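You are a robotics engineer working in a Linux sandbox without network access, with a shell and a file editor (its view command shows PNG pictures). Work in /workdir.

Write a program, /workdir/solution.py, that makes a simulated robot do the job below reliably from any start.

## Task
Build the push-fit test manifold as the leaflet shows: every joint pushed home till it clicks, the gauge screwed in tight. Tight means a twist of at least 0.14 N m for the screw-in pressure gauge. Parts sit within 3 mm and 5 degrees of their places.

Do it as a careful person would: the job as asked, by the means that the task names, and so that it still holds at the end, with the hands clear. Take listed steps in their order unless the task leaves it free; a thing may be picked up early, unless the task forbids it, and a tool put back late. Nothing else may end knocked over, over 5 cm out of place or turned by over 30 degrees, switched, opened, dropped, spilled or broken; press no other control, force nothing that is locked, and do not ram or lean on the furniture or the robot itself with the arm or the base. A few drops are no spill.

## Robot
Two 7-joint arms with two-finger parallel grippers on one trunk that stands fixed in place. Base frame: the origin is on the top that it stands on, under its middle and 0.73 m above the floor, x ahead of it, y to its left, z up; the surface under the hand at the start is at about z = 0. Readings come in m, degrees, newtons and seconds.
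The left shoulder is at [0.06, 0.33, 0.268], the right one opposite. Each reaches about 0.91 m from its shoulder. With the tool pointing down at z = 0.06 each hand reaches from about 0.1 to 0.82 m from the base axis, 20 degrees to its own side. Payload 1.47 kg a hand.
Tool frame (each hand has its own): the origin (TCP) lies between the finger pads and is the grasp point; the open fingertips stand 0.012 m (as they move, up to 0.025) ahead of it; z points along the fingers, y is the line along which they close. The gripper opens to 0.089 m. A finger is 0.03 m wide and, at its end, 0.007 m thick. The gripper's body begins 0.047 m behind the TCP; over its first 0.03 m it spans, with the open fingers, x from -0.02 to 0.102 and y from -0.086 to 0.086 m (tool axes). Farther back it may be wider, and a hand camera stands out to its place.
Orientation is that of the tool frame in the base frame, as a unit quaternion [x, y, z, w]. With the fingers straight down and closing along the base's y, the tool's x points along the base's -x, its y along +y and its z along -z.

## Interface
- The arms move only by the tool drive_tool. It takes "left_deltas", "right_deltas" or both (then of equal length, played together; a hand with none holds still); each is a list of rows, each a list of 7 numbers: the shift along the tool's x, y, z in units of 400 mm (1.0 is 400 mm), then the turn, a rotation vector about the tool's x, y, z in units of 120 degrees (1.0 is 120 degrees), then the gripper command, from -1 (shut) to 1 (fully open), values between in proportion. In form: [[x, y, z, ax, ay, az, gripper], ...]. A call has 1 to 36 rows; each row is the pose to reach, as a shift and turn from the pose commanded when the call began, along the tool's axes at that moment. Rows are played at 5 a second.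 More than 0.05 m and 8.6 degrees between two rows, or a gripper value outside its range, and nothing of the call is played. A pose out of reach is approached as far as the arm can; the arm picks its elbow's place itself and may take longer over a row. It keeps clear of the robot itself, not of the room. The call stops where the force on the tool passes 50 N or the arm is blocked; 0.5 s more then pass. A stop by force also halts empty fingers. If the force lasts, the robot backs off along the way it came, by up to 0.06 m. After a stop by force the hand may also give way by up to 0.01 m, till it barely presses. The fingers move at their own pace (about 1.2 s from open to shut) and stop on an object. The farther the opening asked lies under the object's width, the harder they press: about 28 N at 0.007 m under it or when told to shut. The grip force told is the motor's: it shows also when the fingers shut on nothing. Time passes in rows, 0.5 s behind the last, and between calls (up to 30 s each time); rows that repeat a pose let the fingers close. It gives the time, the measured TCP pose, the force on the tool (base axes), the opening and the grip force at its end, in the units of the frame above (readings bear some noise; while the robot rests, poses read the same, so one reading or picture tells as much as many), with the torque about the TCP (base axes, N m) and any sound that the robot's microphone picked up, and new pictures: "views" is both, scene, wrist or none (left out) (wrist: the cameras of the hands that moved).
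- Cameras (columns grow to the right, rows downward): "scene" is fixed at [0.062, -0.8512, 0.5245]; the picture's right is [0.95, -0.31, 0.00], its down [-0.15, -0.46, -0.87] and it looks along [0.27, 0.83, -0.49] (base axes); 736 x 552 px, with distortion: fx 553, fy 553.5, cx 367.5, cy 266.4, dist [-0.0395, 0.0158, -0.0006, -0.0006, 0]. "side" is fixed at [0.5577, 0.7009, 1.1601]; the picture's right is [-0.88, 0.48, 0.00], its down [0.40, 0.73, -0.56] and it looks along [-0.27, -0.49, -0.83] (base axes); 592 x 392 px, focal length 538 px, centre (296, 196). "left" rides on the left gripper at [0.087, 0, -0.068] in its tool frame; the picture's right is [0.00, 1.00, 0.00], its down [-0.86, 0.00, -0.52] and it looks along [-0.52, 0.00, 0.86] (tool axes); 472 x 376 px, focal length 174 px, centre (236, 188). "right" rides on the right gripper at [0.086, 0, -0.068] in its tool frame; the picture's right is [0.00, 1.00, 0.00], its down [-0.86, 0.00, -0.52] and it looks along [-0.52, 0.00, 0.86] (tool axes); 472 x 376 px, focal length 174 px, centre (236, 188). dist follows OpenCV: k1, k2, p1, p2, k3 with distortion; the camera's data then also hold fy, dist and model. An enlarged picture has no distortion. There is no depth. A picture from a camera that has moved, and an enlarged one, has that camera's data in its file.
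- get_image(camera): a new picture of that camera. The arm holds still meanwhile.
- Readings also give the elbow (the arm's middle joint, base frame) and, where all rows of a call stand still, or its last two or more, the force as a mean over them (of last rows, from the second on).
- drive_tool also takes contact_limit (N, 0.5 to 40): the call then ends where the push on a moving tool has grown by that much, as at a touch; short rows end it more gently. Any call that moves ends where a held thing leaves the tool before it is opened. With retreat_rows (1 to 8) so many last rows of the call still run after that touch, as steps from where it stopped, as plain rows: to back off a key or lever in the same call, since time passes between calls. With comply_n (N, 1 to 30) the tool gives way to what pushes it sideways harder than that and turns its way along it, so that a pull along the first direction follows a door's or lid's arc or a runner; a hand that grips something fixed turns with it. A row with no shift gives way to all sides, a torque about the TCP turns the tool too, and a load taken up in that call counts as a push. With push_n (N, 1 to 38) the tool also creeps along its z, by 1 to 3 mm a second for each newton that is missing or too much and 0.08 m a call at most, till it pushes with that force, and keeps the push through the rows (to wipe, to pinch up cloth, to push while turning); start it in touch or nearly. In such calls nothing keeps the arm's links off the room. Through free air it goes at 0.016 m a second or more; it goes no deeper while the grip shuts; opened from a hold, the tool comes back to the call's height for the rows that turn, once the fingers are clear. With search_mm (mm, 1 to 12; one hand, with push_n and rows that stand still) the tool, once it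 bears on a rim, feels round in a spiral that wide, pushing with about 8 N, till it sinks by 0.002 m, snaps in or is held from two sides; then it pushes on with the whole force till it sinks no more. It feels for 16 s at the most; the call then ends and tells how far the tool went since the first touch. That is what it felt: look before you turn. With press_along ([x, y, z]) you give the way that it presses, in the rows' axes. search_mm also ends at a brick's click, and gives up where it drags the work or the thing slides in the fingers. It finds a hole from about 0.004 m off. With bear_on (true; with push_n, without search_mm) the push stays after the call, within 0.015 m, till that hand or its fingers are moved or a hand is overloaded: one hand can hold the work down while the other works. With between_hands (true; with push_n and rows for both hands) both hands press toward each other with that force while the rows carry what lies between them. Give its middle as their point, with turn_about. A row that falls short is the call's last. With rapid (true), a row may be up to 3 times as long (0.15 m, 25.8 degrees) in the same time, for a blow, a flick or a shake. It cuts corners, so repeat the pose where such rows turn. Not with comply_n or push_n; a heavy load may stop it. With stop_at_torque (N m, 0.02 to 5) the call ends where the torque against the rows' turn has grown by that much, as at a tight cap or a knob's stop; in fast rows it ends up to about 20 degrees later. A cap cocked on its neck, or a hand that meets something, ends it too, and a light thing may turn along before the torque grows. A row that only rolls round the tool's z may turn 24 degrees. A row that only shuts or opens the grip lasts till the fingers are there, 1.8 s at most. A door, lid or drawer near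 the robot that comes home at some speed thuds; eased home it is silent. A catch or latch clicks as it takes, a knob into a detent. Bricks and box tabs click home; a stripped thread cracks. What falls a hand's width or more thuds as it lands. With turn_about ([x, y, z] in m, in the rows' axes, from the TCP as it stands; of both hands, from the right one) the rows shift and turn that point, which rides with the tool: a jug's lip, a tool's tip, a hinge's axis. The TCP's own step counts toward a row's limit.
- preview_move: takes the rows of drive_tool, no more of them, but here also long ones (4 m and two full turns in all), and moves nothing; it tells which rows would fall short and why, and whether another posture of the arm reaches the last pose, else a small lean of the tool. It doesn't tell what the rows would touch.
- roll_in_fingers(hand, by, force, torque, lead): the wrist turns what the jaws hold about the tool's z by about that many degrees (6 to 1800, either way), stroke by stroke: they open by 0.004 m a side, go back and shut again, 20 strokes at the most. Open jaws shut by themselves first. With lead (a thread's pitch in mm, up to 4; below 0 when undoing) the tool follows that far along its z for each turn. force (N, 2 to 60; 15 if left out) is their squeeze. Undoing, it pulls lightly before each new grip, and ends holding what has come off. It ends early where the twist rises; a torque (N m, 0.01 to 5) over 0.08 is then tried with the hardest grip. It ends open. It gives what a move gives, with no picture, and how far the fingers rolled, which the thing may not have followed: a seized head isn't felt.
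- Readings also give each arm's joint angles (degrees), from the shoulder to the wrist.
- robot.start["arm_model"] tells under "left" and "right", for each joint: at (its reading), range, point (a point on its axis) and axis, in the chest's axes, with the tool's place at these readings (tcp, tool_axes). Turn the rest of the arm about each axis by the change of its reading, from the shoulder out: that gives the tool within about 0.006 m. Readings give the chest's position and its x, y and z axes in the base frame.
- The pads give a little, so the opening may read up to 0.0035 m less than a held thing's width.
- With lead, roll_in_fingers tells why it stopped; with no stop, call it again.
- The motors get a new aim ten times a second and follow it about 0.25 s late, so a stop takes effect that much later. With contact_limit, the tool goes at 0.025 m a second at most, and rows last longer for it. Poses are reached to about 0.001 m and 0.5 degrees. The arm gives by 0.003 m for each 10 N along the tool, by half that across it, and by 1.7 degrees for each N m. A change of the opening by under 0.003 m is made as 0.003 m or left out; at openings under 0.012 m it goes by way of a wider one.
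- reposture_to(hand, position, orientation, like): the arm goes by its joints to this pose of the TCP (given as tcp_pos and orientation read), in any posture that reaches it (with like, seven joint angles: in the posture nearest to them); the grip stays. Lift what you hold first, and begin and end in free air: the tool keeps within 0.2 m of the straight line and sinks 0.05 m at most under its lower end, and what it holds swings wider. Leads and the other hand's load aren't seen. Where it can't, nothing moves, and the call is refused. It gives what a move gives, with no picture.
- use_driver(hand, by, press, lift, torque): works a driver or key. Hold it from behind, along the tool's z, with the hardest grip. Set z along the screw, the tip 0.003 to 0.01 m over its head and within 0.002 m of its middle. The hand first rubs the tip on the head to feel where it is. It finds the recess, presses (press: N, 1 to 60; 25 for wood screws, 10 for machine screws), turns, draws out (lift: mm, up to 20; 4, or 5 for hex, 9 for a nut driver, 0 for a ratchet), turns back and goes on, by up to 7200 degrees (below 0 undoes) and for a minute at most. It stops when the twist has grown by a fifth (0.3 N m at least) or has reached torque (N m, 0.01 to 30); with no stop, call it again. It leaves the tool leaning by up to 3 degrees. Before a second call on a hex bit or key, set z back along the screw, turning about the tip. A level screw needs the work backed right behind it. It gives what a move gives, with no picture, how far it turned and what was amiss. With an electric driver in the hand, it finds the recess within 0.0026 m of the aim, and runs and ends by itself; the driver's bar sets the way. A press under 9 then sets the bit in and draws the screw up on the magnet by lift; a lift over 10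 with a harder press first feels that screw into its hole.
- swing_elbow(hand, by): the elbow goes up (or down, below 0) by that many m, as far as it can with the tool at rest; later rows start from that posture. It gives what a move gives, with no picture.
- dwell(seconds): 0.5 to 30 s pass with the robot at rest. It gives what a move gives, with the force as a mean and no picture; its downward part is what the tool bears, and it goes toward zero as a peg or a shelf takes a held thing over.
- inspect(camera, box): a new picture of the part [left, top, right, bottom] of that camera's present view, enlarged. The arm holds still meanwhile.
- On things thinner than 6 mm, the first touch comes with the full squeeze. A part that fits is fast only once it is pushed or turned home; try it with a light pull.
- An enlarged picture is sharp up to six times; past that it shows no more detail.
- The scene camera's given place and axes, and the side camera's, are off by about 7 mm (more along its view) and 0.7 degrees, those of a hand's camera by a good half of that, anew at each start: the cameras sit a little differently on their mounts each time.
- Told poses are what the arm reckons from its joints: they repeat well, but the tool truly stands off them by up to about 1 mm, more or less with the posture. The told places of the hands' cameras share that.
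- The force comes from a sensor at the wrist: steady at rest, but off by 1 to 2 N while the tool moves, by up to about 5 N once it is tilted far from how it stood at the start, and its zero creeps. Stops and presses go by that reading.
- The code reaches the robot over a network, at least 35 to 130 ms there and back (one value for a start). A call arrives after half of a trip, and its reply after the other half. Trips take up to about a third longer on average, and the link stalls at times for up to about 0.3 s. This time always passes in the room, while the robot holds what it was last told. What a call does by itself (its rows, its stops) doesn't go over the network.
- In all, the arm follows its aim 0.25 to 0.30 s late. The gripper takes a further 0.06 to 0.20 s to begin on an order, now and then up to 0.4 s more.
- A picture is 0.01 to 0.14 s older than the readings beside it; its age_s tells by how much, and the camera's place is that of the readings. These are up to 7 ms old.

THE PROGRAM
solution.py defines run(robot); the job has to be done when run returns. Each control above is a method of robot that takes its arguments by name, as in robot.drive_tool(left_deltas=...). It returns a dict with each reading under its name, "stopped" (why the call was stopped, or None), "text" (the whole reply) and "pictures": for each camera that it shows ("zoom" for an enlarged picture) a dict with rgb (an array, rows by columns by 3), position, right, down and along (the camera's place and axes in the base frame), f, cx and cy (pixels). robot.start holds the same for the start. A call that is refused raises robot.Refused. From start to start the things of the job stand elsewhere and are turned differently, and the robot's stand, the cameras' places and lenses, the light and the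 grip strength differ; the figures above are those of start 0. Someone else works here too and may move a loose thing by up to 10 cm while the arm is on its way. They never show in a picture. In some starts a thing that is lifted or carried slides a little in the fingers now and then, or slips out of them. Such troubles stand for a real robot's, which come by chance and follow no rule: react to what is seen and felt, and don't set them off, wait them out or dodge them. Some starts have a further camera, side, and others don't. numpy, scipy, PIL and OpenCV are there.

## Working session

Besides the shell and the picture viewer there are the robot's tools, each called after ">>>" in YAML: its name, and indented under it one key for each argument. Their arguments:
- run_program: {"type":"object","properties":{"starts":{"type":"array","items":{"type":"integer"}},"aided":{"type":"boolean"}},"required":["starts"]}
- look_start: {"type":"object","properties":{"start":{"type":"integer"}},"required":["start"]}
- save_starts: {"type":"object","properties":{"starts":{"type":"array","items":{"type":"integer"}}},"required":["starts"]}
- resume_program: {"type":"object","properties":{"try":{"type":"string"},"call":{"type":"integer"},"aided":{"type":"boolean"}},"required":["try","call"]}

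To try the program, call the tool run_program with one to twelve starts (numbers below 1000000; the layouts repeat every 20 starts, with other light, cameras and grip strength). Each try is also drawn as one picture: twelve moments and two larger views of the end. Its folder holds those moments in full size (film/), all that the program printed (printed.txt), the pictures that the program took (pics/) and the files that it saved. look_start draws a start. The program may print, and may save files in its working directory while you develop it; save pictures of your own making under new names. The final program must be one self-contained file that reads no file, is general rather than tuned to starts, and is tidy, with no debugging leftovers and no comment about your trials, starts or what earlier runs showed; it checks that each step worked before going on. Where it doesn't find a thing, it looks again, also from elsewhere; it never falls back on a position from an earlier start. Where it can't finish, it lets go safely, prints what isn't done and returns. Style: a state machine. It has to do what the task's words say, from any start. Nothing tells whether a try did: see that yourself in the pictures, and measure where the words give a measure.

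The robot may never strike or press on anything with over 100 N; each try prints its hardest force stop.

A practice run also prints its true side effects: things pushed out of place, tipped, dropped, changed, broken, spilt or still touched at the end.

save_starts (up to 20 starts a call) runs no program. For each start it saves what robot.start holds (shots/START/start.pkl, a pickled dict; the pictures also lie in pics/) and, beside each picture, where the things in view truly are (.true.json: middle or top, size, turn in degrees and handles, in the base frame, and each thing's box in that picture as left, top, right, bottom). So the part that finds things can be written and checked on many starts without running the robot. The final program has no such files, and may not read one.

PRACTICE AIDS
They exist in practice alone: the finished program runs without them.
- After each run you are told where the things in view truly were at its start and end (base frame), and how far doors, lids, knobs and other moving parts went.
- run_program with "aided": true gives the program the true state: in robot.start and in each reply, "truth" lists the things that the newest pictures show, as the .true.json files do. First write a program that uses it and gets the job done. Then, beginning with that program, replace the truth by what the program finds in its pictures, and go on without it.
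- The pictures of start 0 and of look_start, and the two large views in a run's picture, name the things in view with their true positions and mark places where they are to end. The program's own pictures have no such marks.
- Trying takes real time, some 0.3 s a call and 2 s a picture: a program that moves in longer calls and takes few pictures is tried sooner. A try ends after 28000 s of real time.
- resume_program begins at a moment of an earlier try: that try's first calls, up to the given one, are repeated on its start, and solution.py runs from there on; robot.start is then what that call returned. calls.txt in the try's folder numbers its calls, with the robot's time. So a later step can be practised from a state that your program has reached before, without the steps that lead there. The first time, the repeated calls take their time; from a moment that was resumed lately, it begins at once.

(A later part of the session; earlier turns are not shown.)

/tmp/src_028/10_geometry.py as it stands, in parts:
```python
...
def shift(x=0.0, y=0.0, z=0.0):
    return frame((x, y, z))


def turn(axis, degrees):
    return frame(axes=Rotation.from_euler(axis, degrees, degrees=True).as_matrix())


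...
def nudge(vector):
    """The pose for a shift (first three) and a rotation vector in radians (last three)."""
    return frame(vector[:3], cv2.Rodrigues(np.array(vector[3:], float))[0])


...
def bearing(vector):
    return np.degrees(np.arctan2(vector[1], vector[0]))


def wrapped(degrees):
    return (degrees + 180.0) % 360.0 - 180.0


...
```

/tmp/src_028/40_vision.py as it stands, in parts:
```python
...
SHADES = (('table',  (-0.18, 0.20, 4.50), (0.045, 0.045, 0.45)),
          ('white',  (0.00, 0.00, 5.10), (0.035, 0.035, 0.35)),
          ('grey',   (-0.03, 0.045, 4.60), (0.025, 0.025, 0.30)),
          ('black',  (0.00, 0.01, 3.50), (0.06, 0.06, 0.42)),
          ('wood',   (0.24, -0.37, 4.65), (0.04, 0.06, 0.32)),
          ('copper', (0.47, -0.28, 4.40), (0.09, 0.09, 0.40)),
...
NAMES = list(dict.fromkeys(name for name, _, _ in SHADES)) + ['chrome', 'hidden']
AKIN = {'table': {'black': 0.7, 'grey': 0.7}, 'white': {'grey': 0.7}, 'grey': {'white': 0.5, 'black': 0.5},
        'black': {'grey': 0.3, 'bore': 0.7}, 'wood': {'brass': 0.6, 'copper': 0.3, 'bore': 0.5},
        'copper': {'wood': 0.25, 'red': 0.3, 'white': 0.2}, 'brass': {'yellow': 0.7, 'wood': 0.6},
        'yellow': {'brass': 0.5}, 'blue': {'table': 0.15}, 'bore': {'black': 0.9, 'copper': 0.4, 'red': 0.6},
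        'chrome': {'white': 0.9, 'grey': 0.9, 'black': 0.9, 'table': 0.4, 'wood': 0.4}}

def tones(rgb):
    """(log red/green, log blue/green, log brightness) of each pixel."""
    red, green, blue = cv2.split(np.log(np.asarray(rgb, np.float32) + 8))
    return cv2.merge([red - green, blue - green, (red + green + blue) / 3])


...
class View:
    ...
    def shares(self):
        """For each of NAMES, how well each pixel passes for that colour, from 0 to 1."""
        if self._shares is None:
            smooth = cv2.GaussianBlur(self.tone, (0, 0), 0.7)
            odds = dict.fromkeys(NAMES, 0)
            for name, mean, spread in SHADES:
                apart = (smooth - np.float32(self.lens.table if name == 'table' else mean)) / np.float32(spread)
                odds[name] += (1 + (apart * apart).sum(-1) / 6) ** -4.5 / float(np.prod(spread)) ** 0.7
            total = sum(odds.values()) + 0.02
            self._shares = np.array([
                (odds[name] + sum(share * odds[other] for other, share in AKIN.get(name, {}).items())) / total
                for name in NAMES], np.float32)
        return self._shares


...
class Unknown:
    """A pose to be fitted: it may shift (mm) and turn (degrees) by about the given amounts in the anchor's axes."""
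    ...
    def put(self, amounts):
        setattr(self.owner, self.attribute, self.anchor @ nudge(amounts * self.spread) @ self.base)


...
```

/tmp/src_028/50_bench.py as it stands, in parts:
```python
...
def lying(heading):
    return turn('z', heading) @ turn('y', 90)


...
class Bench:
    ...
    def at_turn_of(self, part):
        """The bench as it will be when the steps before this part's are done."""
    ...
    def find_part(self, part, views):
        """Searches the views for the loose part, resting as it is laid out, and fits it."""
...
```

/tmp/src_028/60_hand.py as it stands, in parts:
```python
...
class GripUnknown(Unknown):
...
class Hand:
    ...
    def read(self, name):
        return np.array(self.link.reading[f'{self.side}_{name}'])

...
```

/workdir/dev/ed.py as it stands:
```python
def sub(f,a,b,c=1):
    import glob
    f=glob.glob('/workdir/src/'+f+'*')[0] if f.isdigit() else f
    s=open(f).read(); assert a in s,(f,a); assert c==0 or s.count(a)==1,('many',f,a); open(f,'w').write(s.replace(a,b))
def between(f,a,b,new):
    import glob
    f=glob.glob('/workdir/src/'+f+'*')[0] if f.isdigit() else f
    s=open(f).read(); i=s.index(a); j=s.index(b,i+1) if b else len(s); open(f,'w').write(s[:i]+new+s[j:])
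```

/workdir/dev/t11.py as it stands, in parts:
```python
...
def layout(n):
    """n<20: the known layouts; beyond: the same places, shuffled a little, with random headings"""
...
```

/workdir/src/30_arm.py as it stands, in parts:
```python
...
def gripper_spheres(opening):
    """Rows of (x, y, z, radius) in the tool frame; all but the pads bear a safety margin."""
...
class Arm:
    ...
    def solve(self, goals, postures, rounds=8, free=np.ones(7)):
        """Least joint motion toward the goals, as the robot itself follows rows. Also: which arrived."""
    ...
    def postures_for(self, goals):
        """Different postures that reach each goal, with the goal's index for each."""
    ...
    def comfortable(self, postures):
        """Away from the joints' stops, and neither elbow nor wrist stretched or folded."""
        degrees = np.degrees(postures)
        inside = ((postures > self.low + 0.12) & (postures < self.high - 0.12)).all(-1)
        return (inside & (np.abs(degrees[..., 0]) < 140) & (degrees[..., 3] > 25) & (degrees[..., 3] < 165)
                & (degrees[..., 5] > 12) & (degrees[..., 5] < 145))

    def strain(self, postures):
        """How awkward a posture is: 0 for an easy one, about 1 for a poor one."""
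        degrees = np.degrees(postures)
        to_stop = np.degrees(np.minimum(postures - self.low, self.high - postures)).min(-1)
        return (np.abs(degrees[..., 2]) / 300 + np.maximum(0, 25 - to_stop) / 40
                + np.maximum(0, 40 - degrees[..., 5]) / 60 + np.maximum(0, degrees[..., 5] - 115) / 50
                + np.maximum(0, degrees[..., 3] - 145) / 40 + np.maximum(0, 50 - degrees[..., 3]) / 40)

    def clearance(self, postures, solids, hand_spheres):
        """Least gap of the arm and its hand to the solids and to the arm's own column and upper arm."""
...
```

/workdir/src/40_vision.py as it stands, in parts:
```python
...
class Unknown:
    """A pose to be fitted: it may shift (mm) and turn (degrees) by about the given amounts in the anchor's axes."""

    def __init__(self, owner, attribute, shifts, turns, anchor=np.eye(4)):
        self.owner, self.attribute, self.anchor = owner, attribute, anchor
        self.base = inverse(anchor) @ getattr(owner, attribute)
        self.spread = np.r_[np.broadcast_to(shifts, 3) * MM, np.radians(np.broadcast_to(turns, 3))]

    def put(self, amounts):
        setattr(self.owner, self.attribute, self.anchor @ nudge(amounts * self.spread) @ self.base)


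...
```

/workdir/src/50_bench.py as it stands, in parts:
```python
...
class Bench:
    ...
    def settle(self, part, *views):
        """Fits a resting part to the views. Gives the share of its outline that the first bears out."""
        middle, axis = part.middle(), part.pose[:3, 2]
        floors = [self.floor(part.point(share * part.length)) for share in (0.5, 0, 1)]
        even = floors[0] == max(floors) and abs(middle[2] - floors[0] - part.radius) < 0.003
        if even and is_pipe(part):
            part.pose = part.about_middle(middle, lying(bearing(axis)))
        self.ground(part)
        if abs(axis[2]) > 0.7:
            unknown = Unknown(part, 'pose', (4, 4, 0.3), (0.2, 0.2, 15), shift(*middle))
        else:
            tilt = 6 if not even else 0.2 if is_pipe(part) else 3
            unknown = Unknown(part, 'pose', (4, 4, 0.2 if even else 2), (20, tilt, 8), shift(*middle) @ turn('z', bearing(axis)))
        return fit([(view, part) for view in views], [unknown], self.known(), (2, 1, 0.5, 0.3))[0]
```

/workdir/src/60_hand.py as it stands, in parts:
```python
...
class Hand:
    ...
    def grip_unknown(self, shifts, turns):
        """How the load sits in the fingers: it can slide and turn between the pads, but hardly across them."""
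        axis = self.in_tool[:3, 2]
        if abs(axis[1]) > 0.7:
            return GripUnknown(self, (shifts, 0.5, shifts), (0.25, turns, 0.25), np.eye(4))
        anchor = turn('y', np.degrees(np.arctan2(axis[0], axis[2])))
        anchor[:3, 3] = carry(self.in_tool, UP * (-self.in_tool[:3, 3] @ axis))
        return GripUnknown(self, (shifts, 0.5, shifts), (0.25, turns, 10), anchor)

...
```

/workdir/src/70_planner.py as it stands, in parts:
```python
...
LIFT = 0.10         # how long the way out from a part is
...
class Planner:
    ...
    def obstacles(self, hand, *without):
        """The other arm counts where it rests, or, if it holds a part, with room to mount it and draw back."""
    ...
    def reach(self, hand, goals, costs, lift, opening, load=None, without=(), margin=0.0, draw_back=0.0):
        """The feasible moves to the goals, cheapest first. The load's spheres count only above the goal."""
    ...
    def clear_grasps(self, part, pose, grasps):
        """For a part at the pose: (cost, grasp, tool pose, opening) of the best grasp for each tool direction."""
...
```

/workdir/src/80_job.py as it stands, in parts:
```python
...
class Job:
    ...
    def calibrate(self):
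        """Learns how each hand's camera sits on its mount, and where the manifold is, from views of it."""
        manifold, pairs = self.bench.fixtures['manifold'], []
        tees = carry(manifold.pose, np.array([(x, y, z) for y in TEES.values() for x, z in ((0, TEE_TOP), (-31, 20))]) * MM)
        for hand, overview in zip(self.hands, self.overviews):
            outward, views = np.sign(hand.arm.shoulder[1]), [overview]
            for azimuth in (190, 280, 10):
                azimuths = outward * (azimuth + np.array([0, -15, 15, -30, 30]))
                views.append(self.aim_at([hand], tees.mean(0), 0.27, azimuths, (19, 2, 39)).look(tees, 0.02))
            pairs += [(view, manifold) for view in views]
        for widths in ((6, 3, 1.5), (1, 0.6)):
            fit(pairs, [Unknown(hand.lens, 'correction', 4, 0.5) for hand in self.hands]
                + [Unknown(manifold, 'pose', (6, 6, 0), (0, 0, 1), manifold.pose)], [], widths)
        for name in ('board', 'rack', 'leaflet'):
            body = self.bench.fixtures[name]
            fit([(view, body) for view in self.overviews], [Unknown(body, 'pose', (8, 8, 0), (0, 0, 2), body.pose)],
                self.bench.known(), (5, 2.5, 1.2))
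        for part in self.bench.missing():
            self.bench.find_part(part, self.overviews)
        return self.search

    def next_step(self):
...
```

View /workdir/view/a.png

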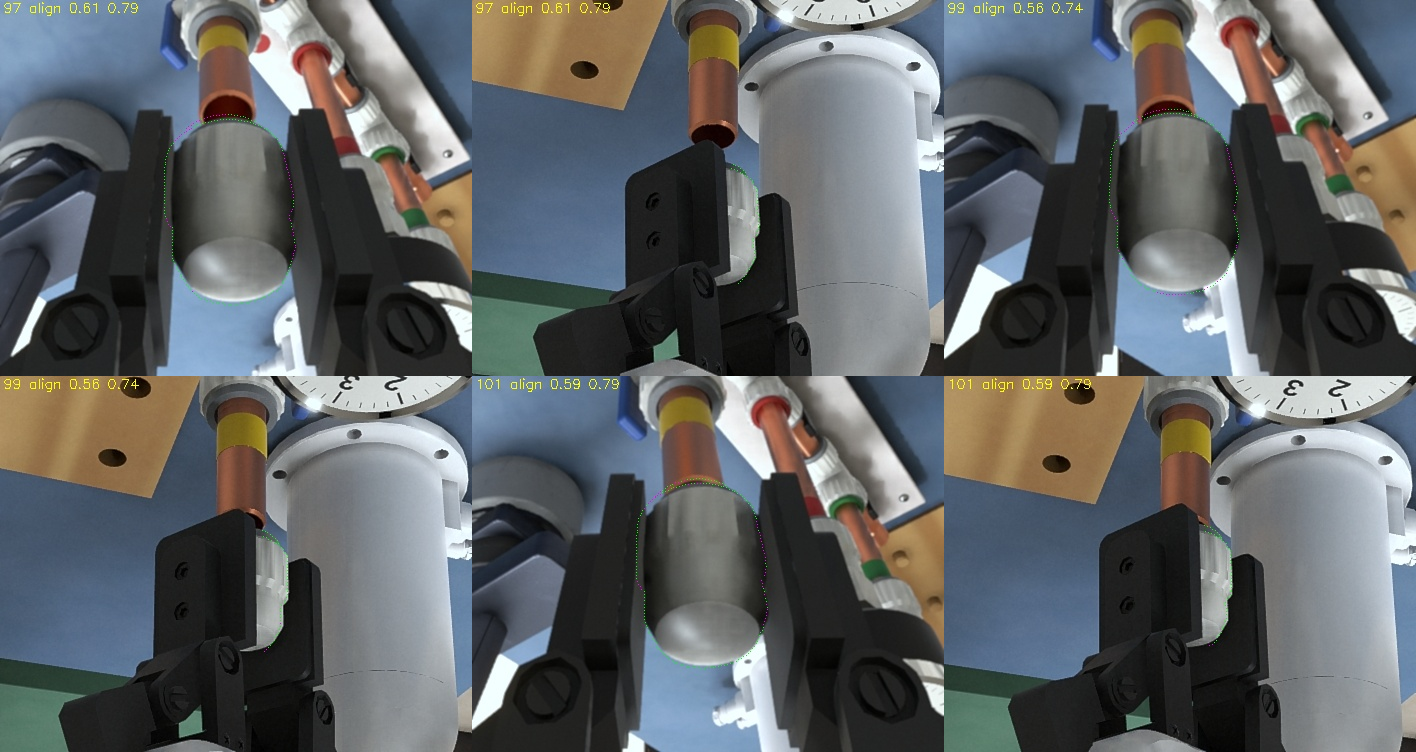

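```bash
cd /workdir; cat > /tmp/e1.py <<'E'
import sys; sys.path.insert(0,'dev')
from ed import *
sub('40','''        setattr(self.owner, self.attribute, self.anchor @ nudge(amounts * self.spread) @ self.base)
''','''        *change, roll = amounts * self.spread
        change = nudge([*change, 0]) @ nudge([0, 0, 0, 0, 0, roll])
        setattr(self.owner, self.attribute, self.anchor @ change @ self.base)
''')
sub('60','return GripUnknown(self, (shifts, 0.5, shifts), (0.25, turns, 10), anchor)','return GripUnknown(self, (shifts, 0.5, shifts), (0, turns, 10), anchor)')
between('40','            odds = dict.fromkeys(NAMES, 0)','        return self._shares','''            odds = np.zeros((len(NAMES), *smooth.shape[:2]), np.float32)
            for name, mean, spread in SHADES:
                apart = (smooth - np.float32(self.lens.table if name == 'table' else mean)) / np.float32(spread)
                odds[NAMES.index(name)] += (1 + (apart * apart).sum(-1) / 6) ** -4.5 / float(np.prod(spread)) ** 0.7
            odds /= odds.sum(0) + 0.02
            self._shares = np.tensordot(KINSHIP, odds, 1)
''')
sub('40','''

def tones(rgb):''','''KINSHIP = np.float32([[name == other or AKIN.get(name, {}).get(other, 0) for other in NAMES] for name in NAMES])


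def tones(rgb):''')
sub('80','''            self.bench.find_part(part, self.overviews)
        return self.search''','''            self.bench.find_part(part, self.overviews)
        self.overviews = []
        return self.search''')
E
python /tmp/e1.py; sed -n '/^AKIN/,/^def tones/p' src/40_vision.py; sed -n '/def shares/,/return self._shares/p' src/40_vision.py; cat dev/t11.py | head -60
```

```text
AKIN = {'table': {'black': 0.7, 'grey': 0.7}, 'white': {'grey': 0.7}, 'grey': {'white': 0.5, 'black': 0.5},
        'black': {'grey': 0.3, 'bore': 0.7}, 'wood': {'brass': 0.6, 'copper': 0.3, 'bore': 0.5},
        'copper': {'wood': 0.25, 'red': 0.3, 'white': 0.2}, 'brass': {'yellow': 0.7, 'wood': 0.6},
        'yellow': {'brass': 0.5}, 'blue': {'table': 0.15}, 'bore': {'black': 0.9, 'copper': 0.4, 'red': 0.6},
        'chrome': {'white': 0.9, 'grey': 0.9, 'black': 0.9, 'table': 0.4, 'wood': 0.4}}
KINSHIP = np.float32([[name == other or AKIN.get(name, {}).get(other, 0) for other in NAMES] for name in NAMES])


def tones(rgb):
    def shares(self):
        """For each of NAMES, how well each pixel passes for that colour, from 0 to 1."""
        if self._shares is None:
            smooth = cv2.GaussianBlur(self.tone, (0, 0), 0.7)
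            odds = np.zeros((len(NAMES), *smooth.shape[:2]), np.float32)
            for name, mean, spread in SHADES:
                apart = (smooth - np.float32(self.lens.table if name == 'table' else mean)) / np.float32(spread)
                odds[NAMES.index(name)] += (1 + (apart * apart).sum(-1) / 6) ** -4.5 / float(np.prod(spread)) ** 0.7
            odds /= odds.sum(0) + 0.02
            self._shares = np.tensordot(KINSHIP, odds, 1)
        return self._shares
from fake import *
store=pickle.load(open('dev/layouts.pkl','rb'))
def layout(n):
    """n<20: the known layouts; beyond: the same places, shuffled a little, with random headings"""
    job,T,M=setup(n); b=job.bench; rnd=np.random.default_rng(n)
    for k,p in b.parts.items():
        c=np.array(T[TN[k]]['centre']); p.pose=store[n%20].get(k); racked=k[-4:]=='pipe' and k!='yellow pipe'
        if p.pose is None or np.linalg.norm((p.middle()-c)[:2])>.012:
            st=b.stances(p,c,False); p.pose=st[rnd.integers(len(st))] if not racked else shift(c[0],c[1],.005)
        if k!='shut-off valve': p.pose=shift(*c-p.middle())@p.pose
        if k=='yellow pipe' and c[2]<.009: p.pose=shift(*c)@turn('z',bearing(p.pose[:3,2])+180*rnd.integers(2))@turn('y',90)@shift(z=-.03)
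        if k=='shut-off valve': p.pose=max([s for s in b.stances(p,p.middle(),False)],key=lambda s:np.trace(s[:3,:3].T@p.pose[:3,:3]))
        while n>=20 and not racked:
            st=b.stances(p,c+np.r_[rnd.uniform(-.06,.06,2),0],False); p.pose=st[rnd.integers(len(st))]; sp=load_spheres(p,p.pose)
            if gap(b.solids(p)[1:]+[s for h in job.hands for s in h.arm.column],sp[:,:3]+[0,0,.006],sp[:,3])>.0005 and b.floor(p.middle())<.01: break
    for h in job.hands: job.rest(h)
    return job,T,M
def teleport(job,h,pose,w):
    q,_=h.arm.solve(pose[None],h.posture[None],8); r=job.link.reading
    r[h.side+'_tcp_pos']=pose[:3,3]; r[h.side+'_orientation']=Rotation.from_matrix(pose[:3,:3]).as_quat(); r[h.side+'_joint angles']=np.degrees(q[0]); r[h.side+'_width']=w; h.aim=pose; h.opening=w; h.update()
def pick(job,p,out):
    pl=job.planner
    for _ in range(8):
        mv=pl.best_pick(p,not job.early)
        if mv is None: raise NoWay('NONE')
        try: job.take_first([mv]); break
        except NoWay: out.append('x')
    else: raise NoWay('NOROUTE')
    h=mv.hand; out.append(f'{"EARLY " if job.early else "STAGE " if mv.staging else ""}{h.side[0]}{mv.grasp.pitch} {mv.cost:.1f}')
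    h.load,h.in_tool,h.span=p,inverse(mv.goal)@p.pose,mv.grasp.width
    teleport(job,h,mv.above,h.span)
    return h,mv.staging
def play(n):
    job,T,M=layout(n); b=job.bench; pl=job.planner; outs=[]; t0=time.time(); job.rechecks=[]
    while job.next_step()!=job.finish:
        p,j=job.part,job.joint; name=p.name; out=[name[:3]]
        try:
            for _ in range(3):
                h,st=pick(job,p,out)
                if not st: break
                mv=job.take_first(pl.useful_stagings(h)); p.pose=mv.goal@h.in_tool; h.let_go(mv.opening)
                if job.early: break
            if job.early: outs.append(' '.join(out)); continue
            mv=job.take_first(pl.mountings(h,p,inverse(h.in_tool),h.span))
            try: job.take_first(pl.side_views(h,j))
            except NoWay: out.append('NOWATCH')
            job.hand=h; job.leave_in_joint(); teleport(job,h,mv.goal@shift(z=-.05),mv.opening)
            if pl.barred: out.append(f'b{len(pl.barred)}')
            if name=='shut-off valve':
                e=job.lever_error(); out.append('err%.0f'%e)
                for k in range(4):
                    if abs(e)<1: break
                    for share in (1,.5,.25):
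                        ms=pl.turning_picks(p,share*e)
                        if ms: break
                    job.take_first(ms); out.append(f't{share}'); p.pose=p.pose@turn('z',share*e); e=job.lever_error()
            if name!='gauge': job.take_first(pl.pressings(p))
        except NoWay as e:
            out.append('FAIL '+str(e)); [h.let_go() for h in job.hands]
            if job.early: outs.append(' '.join(out)); continue
```

```bash
cd /workdir; cat > /tmp/e1.py <<'E'
import sys; sys.path.insert(0,'dev')
from ed import *
sub('50',"Unknown(part, 'pose', (4, 4, 0.2 if even else 2), (20, tilt, 8), shift(*middle) @ turn('z', bearing(axis)))","Unknown(part, 'pose', (0.2 if even else 2, 4, 4), (8, tilt, 20), shift(*middle) @ lying(bearing(axis)))")
sub('40','''    """A pose to be fitted: it may shift (mm) and turn (degrees) by about the given amounts in the anchor's axes."""''','''    """A pose to be fitted: it may shift (mm) and turn (degrees) by about the given amounts in the anchor's axes.
    The roll about the anchor's z comes first, so that it tilts nothing."""''')
E
python /tmp/e1.py; export OPENBLAS_NUM_THREADS=1; (python dev/t11.py 0 1 2 3 4 5 6 7 8 9 > /tmp/t11a.txt 2>&1 &  python dev/t11.py 10 11 12 13 14 15 16 17 18 19 > /tmp/t11b.txt 2>&1; wait); cat /tmp/t11a.txt /tmp/t11b.txt | cut -c1-260
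```

```text
Still running in the background as job /tmp/bash_jobs.1000/6f07132cfce8 (pid 14801).
```

```bash
cat /tmp/t11a.txt /tmp/t11b.txt | cut -c1-260
```

```text
0 sto EARLY l-30 4.4|gau l-75 1.1|gau l0 0.5|rel r-45 1.3|shu r-45 2.0 err-60 t1|yel l-90 1.5|sto r0 0.6 43
1 rel EARLY l75 3.3|gau l-90 1.2|gau r0 0.9|rel l-45 0.7|shu l-75 2.6 err-90 t1|yel l-45 1.3|sto l0 0.5 34
2 yel EARLY r-120 3.5|gau l-90 1.1|gau r0 1.2|rel r-45 1.1|shu l-45 1.7 err-60 t1|yel r-45 0.9|sto l-30 1.5 44
3 rel EARLY l90 3.5|shu EARLY r-120 3.8|yel EARLY l-120 3.8|gau l-45 2.6|gau l0 0.6|rel l-45 0.8|shu r-45 2.1 err-60 t1|yel l-45 1.1|sto r-15 1.0 81
4 yel EARLY l-75 3.3|sto EARLY l-15 3.2|gau l-45 1.4 NOWATCH|gau l0 0.4|rel r-90 1.5|shu r-45 1.9 err-60 t1|yel l-75 1.0|sto l0 0.8 57
5 yel EARLY r90 3.2|gau r-75 2.1|gau r0 0.6|rel l-45 0.7|shu r-60 1.9 err-45 t1|yel r-45 1.0|sto l0 0.9 77
6 yel EARLY rNone 4.2|sto EARLY l-30 3.7|gau r-75 2.0|gau l0 0.4|rel l-45 1.2|shu r-45 2.1 err-45 t1|yel r-45 1.0|sto l0 1.0 98
7 gau r-75 1.1|gau r0 0.7|rel r-45 1.0|shu l-60 2.6 err-60 t1|yel l-90 1.4|sto l-30 1.5 43
8 shu EARLY r75 3.2|gau r75 1.2|gau l0 0.4|rel l-45 1.3|shu r-45 1.5 err-60 t1|yel l-90 1.6|sto r0 0.7 82
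9 gau EARLY l-30 4.0|gau l-60 2.7|gau l0 0.5|rel r-90 1.6|shu l-45 1.9 err-45 t1|yel l-45 1.1|sto l0 0.9 49
10 yel EARLY l-120 3.9|gau r-45 0.8|gau l0 0.7|rel l-45 0.8|shu STAGE l-120 3.4 l-75 2.2 err-135 t1|yel l-75 1.0|sto l0 0.7 75
11 rel EARLY lNone 4.2|sto EARLY l-15 3.3|gau l-60 0.8|gau l0 0.6|rel l-45 0.8|shu l-75 2.6 err-105 t1|yel l-45 1.5|sto l0 1.0 72
12 gau EARLY l-30 4.2|shu EARLY l105 3.2|yel EARLY rNone 4.7|gau l-90 1.9|gau r0 0.6|rel l-45 0.9|shu l-45 1.8 err-60 t1|yel r-60 1.0|sto l-30 1.5 79
13 gau EARLY rNone 4.0|gau EARLY l-15 3.5|shu EARLY lNone 4.0|gau r-45 0.6|gau l0 0.6|rel r-60 1.0|shu l-45 1.8 err-75 t1|yel r-45 0.9|sto l0 0.6 78
14 gau EARLY l15 3.7|yel FAIL NONE|gau r-75 0.9|gau l0 0.4|rel r-90 1.6|shu l-90 2.1 err-105 t1|yel STAGE rNone 5.6 r-45 1.0|sto r-15 0.9 65
15 gau EARLY l-120 3.9|shu EARLY r75 3.3|gau l-45 0.7|gau r0 0.6|rel r-45 2.7|shu r-45 1.5 err-60 t1|yel l-75 1.1|sto l-30 1.5 103
16 gau EARLY l-90 3.7|rel EARLY l-90 3.2|yel EARLY l-120 3.3|gau l-60 0.7|gau l0 0.6|rel l-45 0.8|shu r-45 1.8 err-60 t1|yel r-60 1.1|sto l-15 1.1 62
17 shu EARLY r-120 3.6|gau l-60 0.9|gau l0 0.5|rel l-45 0.6|shu r-45 1.5 err-60 t1|yel l-75 1.0|sto r0 0.7 55
18 gau EARLY l-15 3.5|gau l-90 1.2|gau l0 0.6|rel r-45 1.7|shu l-75 1.8 err-105 t1|yel r-60 1.0|sto l15 1.3 54
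19 yel EARLY rNone 4.1|gau r-45 0.6|gau r0 0.7|rel r75 1.3|shu l-90 2.4 err-135 t1|yel r-45 0.9|sto l0 0.6 53
```

```bash
cd /workdir; cat > dev/t55.py <<'E'
import sys; sys.argv=sys.argv[:1]
exec(open('dev/t11.py').read().split('def teleport')[0])
job,T,M=layout(14); b=job.bench; pl=job.planner; p=b.parts['yellow pipe']
print(p.pose)
def rep():
    ch=pl.clear_grasps(p,p.pose,pl.grasps[p.name])
    for c,g,t,o in sorted(ch,key=lambda c:c[0])[:14]:
        r=[]
        for h in job.hands:
            q,i=h.arm.postures_for(t[None]); sol=pl.obstacles(h,p)
            r.append((h.side[0],len(q),(h.arm.clearance(q,sol,gripper_spheres(o))*1000).round().tolist() if len(q) else None, [round(m.cost,1) for m in pl.reach(h,t[None],[c],LIFT,o,without=(p,))]))
        print(g.pitch,round(c,2),t[:3,2].round(2),t[:3,0].round(2),round(o,3),r)
rep(); print()
with b.at_turn_of(p): rep()
E
python dev/t55.py
```

```text
[[-0.      0.766  -0.6428  0.2043]
 [-0.     -0.6428 -0.766   0.376 ]
 [-1.      0.      0.      0.008 ]
 [ 0.      0.      0.      1.    ]]
-105 0.32 [-0.17 -0.2  -0.97] [ 0.62  0.74 -0.26] 0.035 [('r', 0, None, []), ('l', 0, None, [])]
135 0.35 [-0.45 -0.54 -0.71] [-0.45 -0.54  0.71] 0.035 [('r', 0, None, []), ('l', 0, None, [])]
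-90 0.44 [-0. -0. -1.] [ 0.64  0.77 -0.  ] 0.035 [('r', 3, [-53.0, -73.0, -87.0], []), ('l', 0, None, [])]
-120 0.66 [-0.32 -0.38 -0.87] [ 0.56  0.66 -0.5 ] 0.027 [('r', 0, None, []), ('l', 0, None, [])]
120 2.33 [-0.32 -0.38 -0.87] [-0.56 -0.66  0.5 ] 0.027 [('r', 0, None, []), ('l', 0, None, [])]
None 2.38 [-0.2   0.17 -0.97] [-0.74  0.62  0.26] 0.08 [('r', 3, [-2.0, -40.0, -70.0], []), ('l', 0, None, [])]
None 2.84 [-0. -0. -1.] [-0.77  0.64  0.  ] 0.08 [('r', 3, [-56.0, -81.0, -102.0], []), ('l', 0, None, [])]

-105 0.21 [-0.17 -0.2  -0.97] [ 0.62  0.74 -0.26] 0.035 [('r', 0, None, []), ('l', 0, None, [])]
-90 0.22 [-0. -0. -1.] [ 0.64  0.77 -0.  ] 0.035 [('r', 3, [-50.0, -67.0, -79.0], []), ('l', 0, None, [])]
120 0.33 [-0.32 -0.38 -0.87] [-0.56 -0.66  0.5 ] 0.035 [('r', 0, None, []), ('l', 0, None, [])]
-120 0.33 [-0.32 -0.38 -0.87] [ 0.56  0.66 -0.5 ] 0.035 [('r', 0, None, []), ('l', 0, None, [])]
135 0.35 [-0.45 -0.54 -0.71] [-0.45 -0.54  0.71] 0.035 [('r', 0, None, []), ('l', 0, None, [])]
None 1.14 [-0.38  0.32 -0.87] [-0.66  0.56  0.5 ] 0.08 [('r', 3, [-2.0, -6.0, -65.0], []), ('l', 0, None, [])]
None 1.28 [-0.54  0.45 -0.71] [-0.54  0.45  0.71] 0.08 [('r', 3, [-19.0, -12.0, -56.0], []), ('l', 0, None, [])]
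105 1.42 [-0.17 -0.2  -0.97] [-0.62 -0.74  0.26] 0.027 [('r', 0, None, []), ('l', 0, None, [])]
None 2.26 [-0.2   0.17 -0.97] [-0.74  0.62  0.26] 0.08 [('r', 3, [1.0, -37.0, -70.0], [np.float64(2.9)]), ('l', 0, None, [])]
None 2.84 [-0. -0. -1.] [-0.77  0.64  0.  ] 0.08 [('r', 3, [-56.0, -81.0, -102.0], []), ('l', 0, None, [])]
```

```bash
cd /workdir; cat > dev/t55.py <<'E'
import sys; sys.argv=sys.argv[:1]
exec(open('dev/t11.py').read().split('def teleport')[0])
job,T,M=layout(14); b=job.bench; pl=job.planner; p=b.parts['yellow pipe']
h=job.hands[1]; a=h.arm; print(np.degrees(a.low),np.degrees(a.high))
rnd=np.random.default_rng(0)
with b.at_turn_of(p):
    ch=pl.clear_grasps(p,p.pose,pl.grasps[p.name])
    for c,g,t,o in sorted(ch,key=lambda c:c[0])[:8]:
        q=rnd.uniform(np.maximum(a.low,-3.1),np.minimum(a.high,3.1),(600,7)); q,ok=a.solve(t[None],q,60); q=np.radians(wrapped(np.degrees(q)))
        ins=ok&((q>a.low+.05)&(q<a.high-.05)).all(1); cl=a.clearance(q,pl.obstacles(h,p),gripper_spheres(o))
        print(g.pitch,round(c,2),t[:3,2].round(2),t[:3,0].round(2),'ok',ok.sum(),'inside',ins.sum(),'clear',(ins&(cl>0)).sum(),'comf',(ins&(cl>0)&a.comfortable(q)).sum())
        k=np.flatnonzero(ins&(cl>0)); k=k[np.argsort(a.strain(q[k]))][:3]
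        for i in k: print('    ',np.degrees(q[i]).round(),round(cl[i]*1000),a.strain(q[i]).round(2))
E
python dev/t55.py
```

```text
[-175. -116. -175.   -3. -175.  -95. -175.] [175. 118. 175. 181. 175. 178. 175.]
-105 0.21 [-0.17 -0.2  -0.97] [ 0.62  0.74 -0.26] ok 600 inside 150 clear 113 comf 0
     [-152.  110.   87.  174.  -80.  113.   78.] 4 1.48
     [-152.  109.   87.  174.  -79.  112.   78.] 4 1.48
     [-152.  106.   88.  174.  -79.  110.   77.] 4 1.49
-90 0.22 [-0. -0. -1.] [ 0.64  0.77 -0.  ] ok 600 inside 131 clear 54 comf 0
     [  42.   -9.  -49.  165.  161.  -22. -119.] 3 1.98
     [  50.  -12.  -54.  166.  155.  -23. -111.] 3 2.0
     [  36.   -8.  -45.  165.  164.  -22. -124.] 3 2.03
120 0.33 [-0.32 -0.38 -0.87] [-0.56 -0.66  0.5 ] ok 600 inside 219 clear 196 comf 21
     [-105.  -83.   88.  162.   68.  108.  142.] 4 0.85
     [-105.  -79.   88.  162.   67.  105.  143.] 4 0.86
     [ 75.  81. -92. 162.  67. 107. 142.] 4 0.87
-120 0.33 [-0.32 -0.38 -0.87] [ 0.56  0.66 -0.5 ] ok 600 inside 281 clear 252 comf 27
     [ 75.  84. -92. 161.  68. 109. -39.] 4 0.86
     [-141.  100.   86.  162.  -67.  107.   77.] 4 0.87
     [ 39. -97. -94. 162. -66. 104.  76.] 4 0.88
135 0.35 [-0.45 -0.54 -0.71] [-0.45 -0.54  0.71] ok 600 inside 202 clear 176 comf 89
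     [ 58.  78. -84. 149.  60. 111. 137.] 4 0.39
     [-132.   91.   81.  150.  -56.  102. -108.] 4 0.4
     [-132.   90.   81.  150.  -56.  102. -108.] 4 0.41
None 1.14 [-0.38  0.32 -0.87] [-0.66  0.56  0.5 ] ok 600 inside 252 clear 181 comf 0
     [  80.  -67.  -85.  168.  -67.   96. -154.] 6 1.17
     [  79.  -62.  -83.  169.  -65.   91. -156.] 7 1.19
     [  79.  -61.  -83.  169.  -64.   90. -157.] 7 1.19
None 1.28 [-0.54  0.45 -0.71] [-0.54  0.45  0.71] ok 600 inside 215 clear 133 comf 53
     [ -79.   77.   84.  156.  -64.  113. -142.] 6 0.55
     [ -79.   76.   84.  156.  -64.  112. -143.] 6 0.55
     [ -79.   75.   84.  156.  -63.  110. -143.] 6 0.55
105 1.42 [-0.17 -0.2  -0.97] [-0.62 -0.74  0.26] ok 600 inside 187 clear 143 comf 0
     [  30.  -94.  -89.  173.  -75.   98. -105.] 3 1.41
     [-150.  111.   87.  172.  -80.  114. -102.] 3 1.41
     [  30.  -84.  -87.  173.  -72.   89. -108.] 3 1.43
```

```bash
cd /workdir; ls; ls dev; wc -l src/*.py; free -m; ls runs | tail -20
```

```text
dev
exp
pics
runs
shots
solution.py
src
start0
tools
view
build.py
c2.py
ed.py
eps.pkl
fake.py
fm.py
hooks.py
layouts.pkl
lg.sh
lib.py
off.py
ov.py
poses.pkl
replay.py
samples.pkl
seatlog.py
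t10.py
t11.py
t12.py
t13.py
t14.py
t15.py
t16.py
t17.py
t18.py
t19.py
t20.py
t21.py
t22.py
t23.py
t24.py
t25.py
t26.py
t27.py
t28.py
t29.py
t3.py
t30.py
t31.py
t32.py
t33.py
t34.py
t35.py
t36.py
t37.py
t38.py
t39.py
t4.py
t40.py
t41.py
t42.py
t43.py
t44.py
t45.py
t46.py
t47.py
t48.py
t49.py
t5.py
t50.py
t51.py
t52.py
t53.py
t54.py
t55.py
t6.py
t7.py
t8.py
t9.py
t_arm.py
t_v1.py
t_v2.py
viz.py
x_data.py
x_drop.py
x_find.py
x_keep.py
x_leaf.py
x_ref.py
x_run.py
x_screw.py
x_self.py
x_survey.py
x_turn.py
   101 src/10_geometry.py
   175 src/20_shapes.py
   237 src/30_arm.py
   365 src/40_vision.py
   282 src/50_bench.py
   287 src/60_hand.py
   422 src/70_planner.py
   548 src/80_job.py
  2417 total
               total        used        free      shared  buff/cache   available
Mem:            3984         349        3365          13         507        3635
Swap:              0           0           0
028_start125
028_start126
028_start132
028_start133
028_start134
028_start139
029_start120
030_start132
031_start123
031_start134
031_start141
031_start144
031_start145
031_start147
031_start148
031_start149
031_start150
031_start151
031_start155
031_start157
```

```bash
cd /workdir; cat src/10_geometry.py src/20_shapes.py
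```

```text
import itertools
from contextlib import contextmanager, suppress
from dataclasses import dataclass, field, replace

import cv2
import numpy as np
from scipy.spatial.transform import Rotation

MM = 0.001
UP = np.array([0.0, 0.0, 1.0])


class Setback(Exception):
    """A step did not come out as it should; the job takes stock and tries again."""


class NoWay(Setback):
    """The planner found no clear way, or the robot refused the one that it found."""


# ---------------------------------------------------------------------------
# Poses are 4 x 4 matrices; lengths are in metres unless a name says otherwise.
# ---------------------------------------------------------------------------

def frame(origin=(0, 0, 0), axes=None):
    pose = np.eye(4)
    pose[:3, 3] = origin
    if axes is not None:
        pose[:3, :3] = axes
    return pose


def shift(x=0.0, y=0.0, z=0.0):
    return frame((x, y, z))


def turn(axis, degrees):
    return frame(axes=Rotation.from_euler(axis, degrees, degrees=True).as_matrix())


def lifted(poses, height):
    return shift(z=height) @ poses


def nudge(vector):
    """The pose for a shift (first three) and a rotation vector in radians (last three)."""
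    return frame(vector[:3], cv2.Rodrigues(np.array(vector[3:], float))[0])


def inverse(pose):
    return frame(-pose[:3, 3] @ pose[:3, :3], pose[:3, :3].T)


def carry(pose, points):
    return np.asarray(points) @ pose[:3, :3].T + pose[:3, 3]


def unit(vector):
    return vector / np.maximum(np.linalg.norm(vector, axis=-1, keepdims=True), 1e-12)


def rotation_vector(pose):
    """In degrees."""
    return Rotation.from_matrix(pose[:3, :3]).as_rotvec(degrees=True)


def bearing(vector):
    return np.degrees(np.arctan2(vector[1], vector[0]))


def wrapped(degrees):
    return (degrees + 180.0) % 360.0 - 180.0


def rolled_like(pose, other):
    """The pose, rolled about its own z to come as close as it can to the other."""
    return pose @ turn('z', -bearing(other[:3, :2].T @ pose[:3, 0]))


def lean(pose):
    """Degrees between the pose's z and straight up."""
    return np.degrees(np.arccos(np.clip(pose[2, 2], -1, 1)))


def directions(count):
    """Turns whose z axes spread evenly over the sphere."""
    slants = np.degrees(np.arccos(np.linspace(-1, 1, 2 * count + 1)[1::2]))
    return [turn('z', 137.5 * number) @ turn('y', slant) for number, slant in enumerate(slants)]


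def triangulate(eyes, points):
    """Where the lines from the eyes through the points come nearest, and by how much they miss that place."""
    rays = unit(points - eyes)
    across = np.eye(3) - rays[:, :, None] * rays[:, None]
    place = np.linalg.lstsq(across.sum(0), (across @ eyes[..., None]).sum(0)[:, 0], rcond=None)[0]
    return place, np.linalg.norm(across @ (place - eyes)[..., None])


def tool_pose(position, yaw=0.0, pitch=0.0):
    """Fingers down. At yaw 0 the camera is on the robot's side; pitch leans the fingertips to it."""
    return shift(*position) @ turn('z', yaw) @ turn('y', 180 + pitch)


# ---------------------------------------------------------------------------
# What the kit looks like. A shape is a set of coloured convex pieces for the
# cameras and a few coarse solids for keeping clear. Sizes are given in mm.
# ---------------------------------------------------------------------------

@dataclass
class Piece:
    corners: np.ndarray
    colour: str
    layer: int = 2      # lower layers are painted first, whatever their distance
    coaxial: bool = False


@dataclass
class Solid:
    pose: np.ndarray
    half: np.ndarray
    round: bool         # a cylinder along z, else a box
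    bulge: float = 0.0  # it is thicker by this all round

    def moved(self, pose):
        return replace(self, pose=pose @ self.pose)


def lathe(colour, *profile, sides=36, at=np.eye(4), layer=2):
    """A convex turned piece along z; the profile is a series of (height, radius)."""
    angles = np.arange(sides) * 2 * np.pi / sides
    rings = [np.c_[r * np.cos(angles), r * np.sin(angles), np.full(sides, z)] for z, r in profile]
    return Piece(carry(at, np.vstack(rings) * MM), colour, layer, sides > 6 and np.allclose(at[:2, 2:], 0))


def hexagon(colour, bottom, top, radius):
    return lathe(colour, (bottom, radius), (top, radius), sides=6, at=turn('z', 30))


def block(colour, xs, ys, zs, at=np.eye(4), layer=2):
    return Piece(carry(at, np.array(list(itertools.product(xs, ys, zs))) * MM), colour, layer)


def cylinder(radius, bottom, top, at=np.eye(4)):
    return Solid(at @ shift(z=(bottom + top) / 2 * MM), np.array([radius, 1e3, (top - bottom) / 2]) * MM, True)


def box(xs, ys, zs, at=np.eye(4)):
    spans = np.array([xs, ys, zs]) * MM
    return Solid(at @ shift(*spans.mean(1)), np.abs(spans[:, 1] - spans[:, 0]) / 2, False)


def spot(x, y, z=0.0):
    return shift(x * MM, y * MM, z * MM)


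@dataclass(eq=False)
class Body:
    """A thing of the kit. A part's origin is the middle of the end that goes down, z its axis."""
    name: str
    pieces: list
    solids: list
    length: float = 0.0
    radius: float = 0.0
    grips: tuple = ()   # where the fingers may hold it: (from, to) along z, half the width, its middle's x
    pose: np.ndarray = None
    sunk: float = 0.0   # how much of its lower end is out of sight in a hole
    front: int = 0      # bodies with a higher number are painted over those with a lower one

    def point(self, height):
        return carry(self.pose, [0, 0, height])

    def middle(self):
        return self.point(self.length / 2)

    def about_middle(self, place, axes):
        """The pose that has the part's middle at the place."""
        return shift(*place) @ axes @ shift(z=-self.length / 2)

    def reversed(self):
        """Its pose, were it turned end for end."""
        return self.pose @ shift(z=self.length) @ turn('x', 180)

    def placed_solids(self):
        return [solid.moved(self.pose) for solid in self.solids]


def socket_pieces(at=np.eye(4), collet='grey'):
    """The collet and ribbed nut of a push-fit socket whose mouth is at z = 0, facing down."""
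    return [lathe('black', (-0.05, 7.9), at=at),
            lathe(collet, (0, 11), (3, 11), at=at),
            lathe('white', (3, 12.3), (4.2, 13.4), (16, 13.4), (18, 11.7), at=at)]


def make_pipe(colour, length, tape):
    pieces = [lathe('copper', (0, 7.5), (tape[0], 7.5)),
              lathe(colour, (tape[0], 7.6), (tape[1], 7.6)),
              lathe('copper', (tape[1], 7.5), (length, 7.5)),
              lathe('bore', (length + 0.05, 6.7)), lathe('bore', (-0.05, 6.7))]
    return Body(colour + ' pipe', pieces, [cylinder(7.5, 0, length)], length * MM, 7.5 * MM, ((0, length, 7.5, 0),))


def make_parts():
    lever_side, nut = spot(0, 0, 37) @ turn('y', 90), (4, 16, 13.3, 0)
    parts = [
        make_pipe('red', 130, (94, 106)),
        make_pipe('blue', 75, (39, 51)),
        make_pipe('green', 100, (64, 76)),
        make_pipe('yellow', 60, (24.9, 36.9)),
        Body('gauge fitting',
             socket_pieces() + [lathe('white', (18, 11.7), (27, 11.7)),
                                hexagon('white', 27, 41, 13.6),
                                lathe('brass', (41.05, 8)), lathe('hidden', (41.1, 6.6))],
             [cylinder(13.5, 0, 41)], 41 * MM, 13.4 * MM, (nut, (27, 41, 12.9, 0))),
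        Body('gauge',
             [lathe('brass', (0, 6.5), (12, 6.5)), lathe('brass', (12, 8), (20, 8)),
              lathe('black', (20, 22.6), (22, 24.6), (38, 24.6)), lathe('chrome', (38, 25), (42, 25), (43, 24)),
              lathe('white', (43.05, 22))],
             [cylinder(8, 0, 20), cylinder(25, 20, 43)], 43 * MM, 25 * MM, ((20, 43, 25, 0),)),
        Body('relief valve',
             socket_pieces() + [lathe('white', (18, 11.7), (26, 11.7)),
                                lathe('brass', (26, 11.2), (35, 11.2)),
                                lathe('brass', (35, 9), (58, 9)),
                                lathe('red', (58, 9.5), (59, 10.4), (66, 10.4), (68, 8.5))],
             [cylinder(13.4, 0, 36), cylinder(10.5, 36, 68)], 68 * MM, 13.4 * MM, (nut, (56, 68, 10.3, 0))),
        Body('shut-off valve',
             socket_pieces() + socket_pieces(spot(0, 0, 74) @ turn('x', 180))
             + [lathe('white', (18, 11.7), (21, 11.7)), lathe('white', (53, 11.7), (56, 11.7)),
                lathe('white', (21, 11.6), (23, 12.9), (51, 12.9), (53, 11.6)),
                lathe('white', (12, 6.5), (18.8, 6.5), at=lever_side),
                block('blue', (18.8, 23.5), (-5, 5), (29.5, 66.5))],
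             [cylinder(13.4, 0, 74), box((12, 24), (-5.5, 5.5), (29.5, 66.5))], 74 * MM, 13.4 * MM,
             (nut, (58, 70, 13.3, 0), (30, 51, 18.3, 5.4))),
        Body('stop end',
             socket_pieces() + [lathe('white', (18, 11.7), (26, 11.7), (28.5, 10.6), (31, 9.2))],
             [cylinder(13.4, 0, 31)], 31 * MM, 13.4 * MM, (nut,))]
    return {part.name: part for part in parts}


TEES = {'green': -95, 'red': 0, 'blue': 95}     # mm along the manifold's y; its dots lie toward -x
TEE_TOP = 72
BOARD_TOP = 5
PEGS = ((-45, 80), (-45, 0), (45, 80), (0, -80))
CUP = (45, 0)
RACK_HOLES = ((-40, -30), (-40, 30), (40, -30), (40, 30))
RACK_TOP, RACK_FLOOR = 22, 5


def make_fixtures():
    header = spot(0, 0, 36) @ turn('x', -90)
    pieces = [block('white', (-44, 44), (-184, 184), (0, 20), layer=0),
              lathe('copper', (-178, 7.5), (160, 7.5), at=header, layer=1),
              lathe('brass', (160, 10), (178, 10), at=header), lathe('brass', (178, 4), (198, 4), at=header)]
    solids = [box((-44, 44), (-184, 184), (0, 20)), cylinder(14, -180, 185, header), cylinder(5, 185, 210, header)]
    for colour, y in TEES.items():
        pieces += [lathe(colour, (20, 7), at=spot(-31, y), layer=1),
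                   lathe('white', (y - 33, 13), (y + 33, 13), at=header, layer=1.5)]
        pieces += socket_pieces(spot(0, y, TEE_TOP) @ turn('x', 180), colour)
        solids.append(cylinder(13.5, 20, TEE_TOP, spot(0, y)))
    manifold = Body('manifold', pieces, solids)

    board = Body('board',
                 [block('wood', (-75, 75), (-110, 110), (0, BOARD_TOP), layer=0),
                  lathe('wood', (5, 13.5), (14, 13.5), at=spot(*CUP)), lathe('bore', (14.05, 7), at=spot(*CUP))],
                 [box((-75, 75), (-110, 110), (-20, BOARD_TOP)), cylinder(13.5, 0, 15, spot(*CUP))]
                 + [cylinder(6.5, 0, 16, spot(*peg)) for peg in PEGS])

    rack_box = (-70, 70), (-60, 60), (0, RACK_TOP)
    holes = [lathe('bore', (RACK_TOP, 8.3), at=spot(*hole), layer=1) for hole in RACK_HOLES]
    rack = Body('rack', [block('wood', *rack_box, layer=0)] + holes, [box(*rack_box)])

    sheet = turn('y', 27)
    leaflet = Body('leaflet', [block('white', (0, 1), (-210, 210), (0, 110), at=sheet),
                               block('hidden', (0, 1), (-210, 210), (110, 297), at=sheet)],
                   [box((-2, 60), (-213, 213), (0, 302), sheet), box((60, 200), (-213, 213), (0, 110)),
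                    box((110, 200), (-213, 213), (0, 270))])
    return {body.name: body for body in (manifold, board, rack, leaflet)}
```

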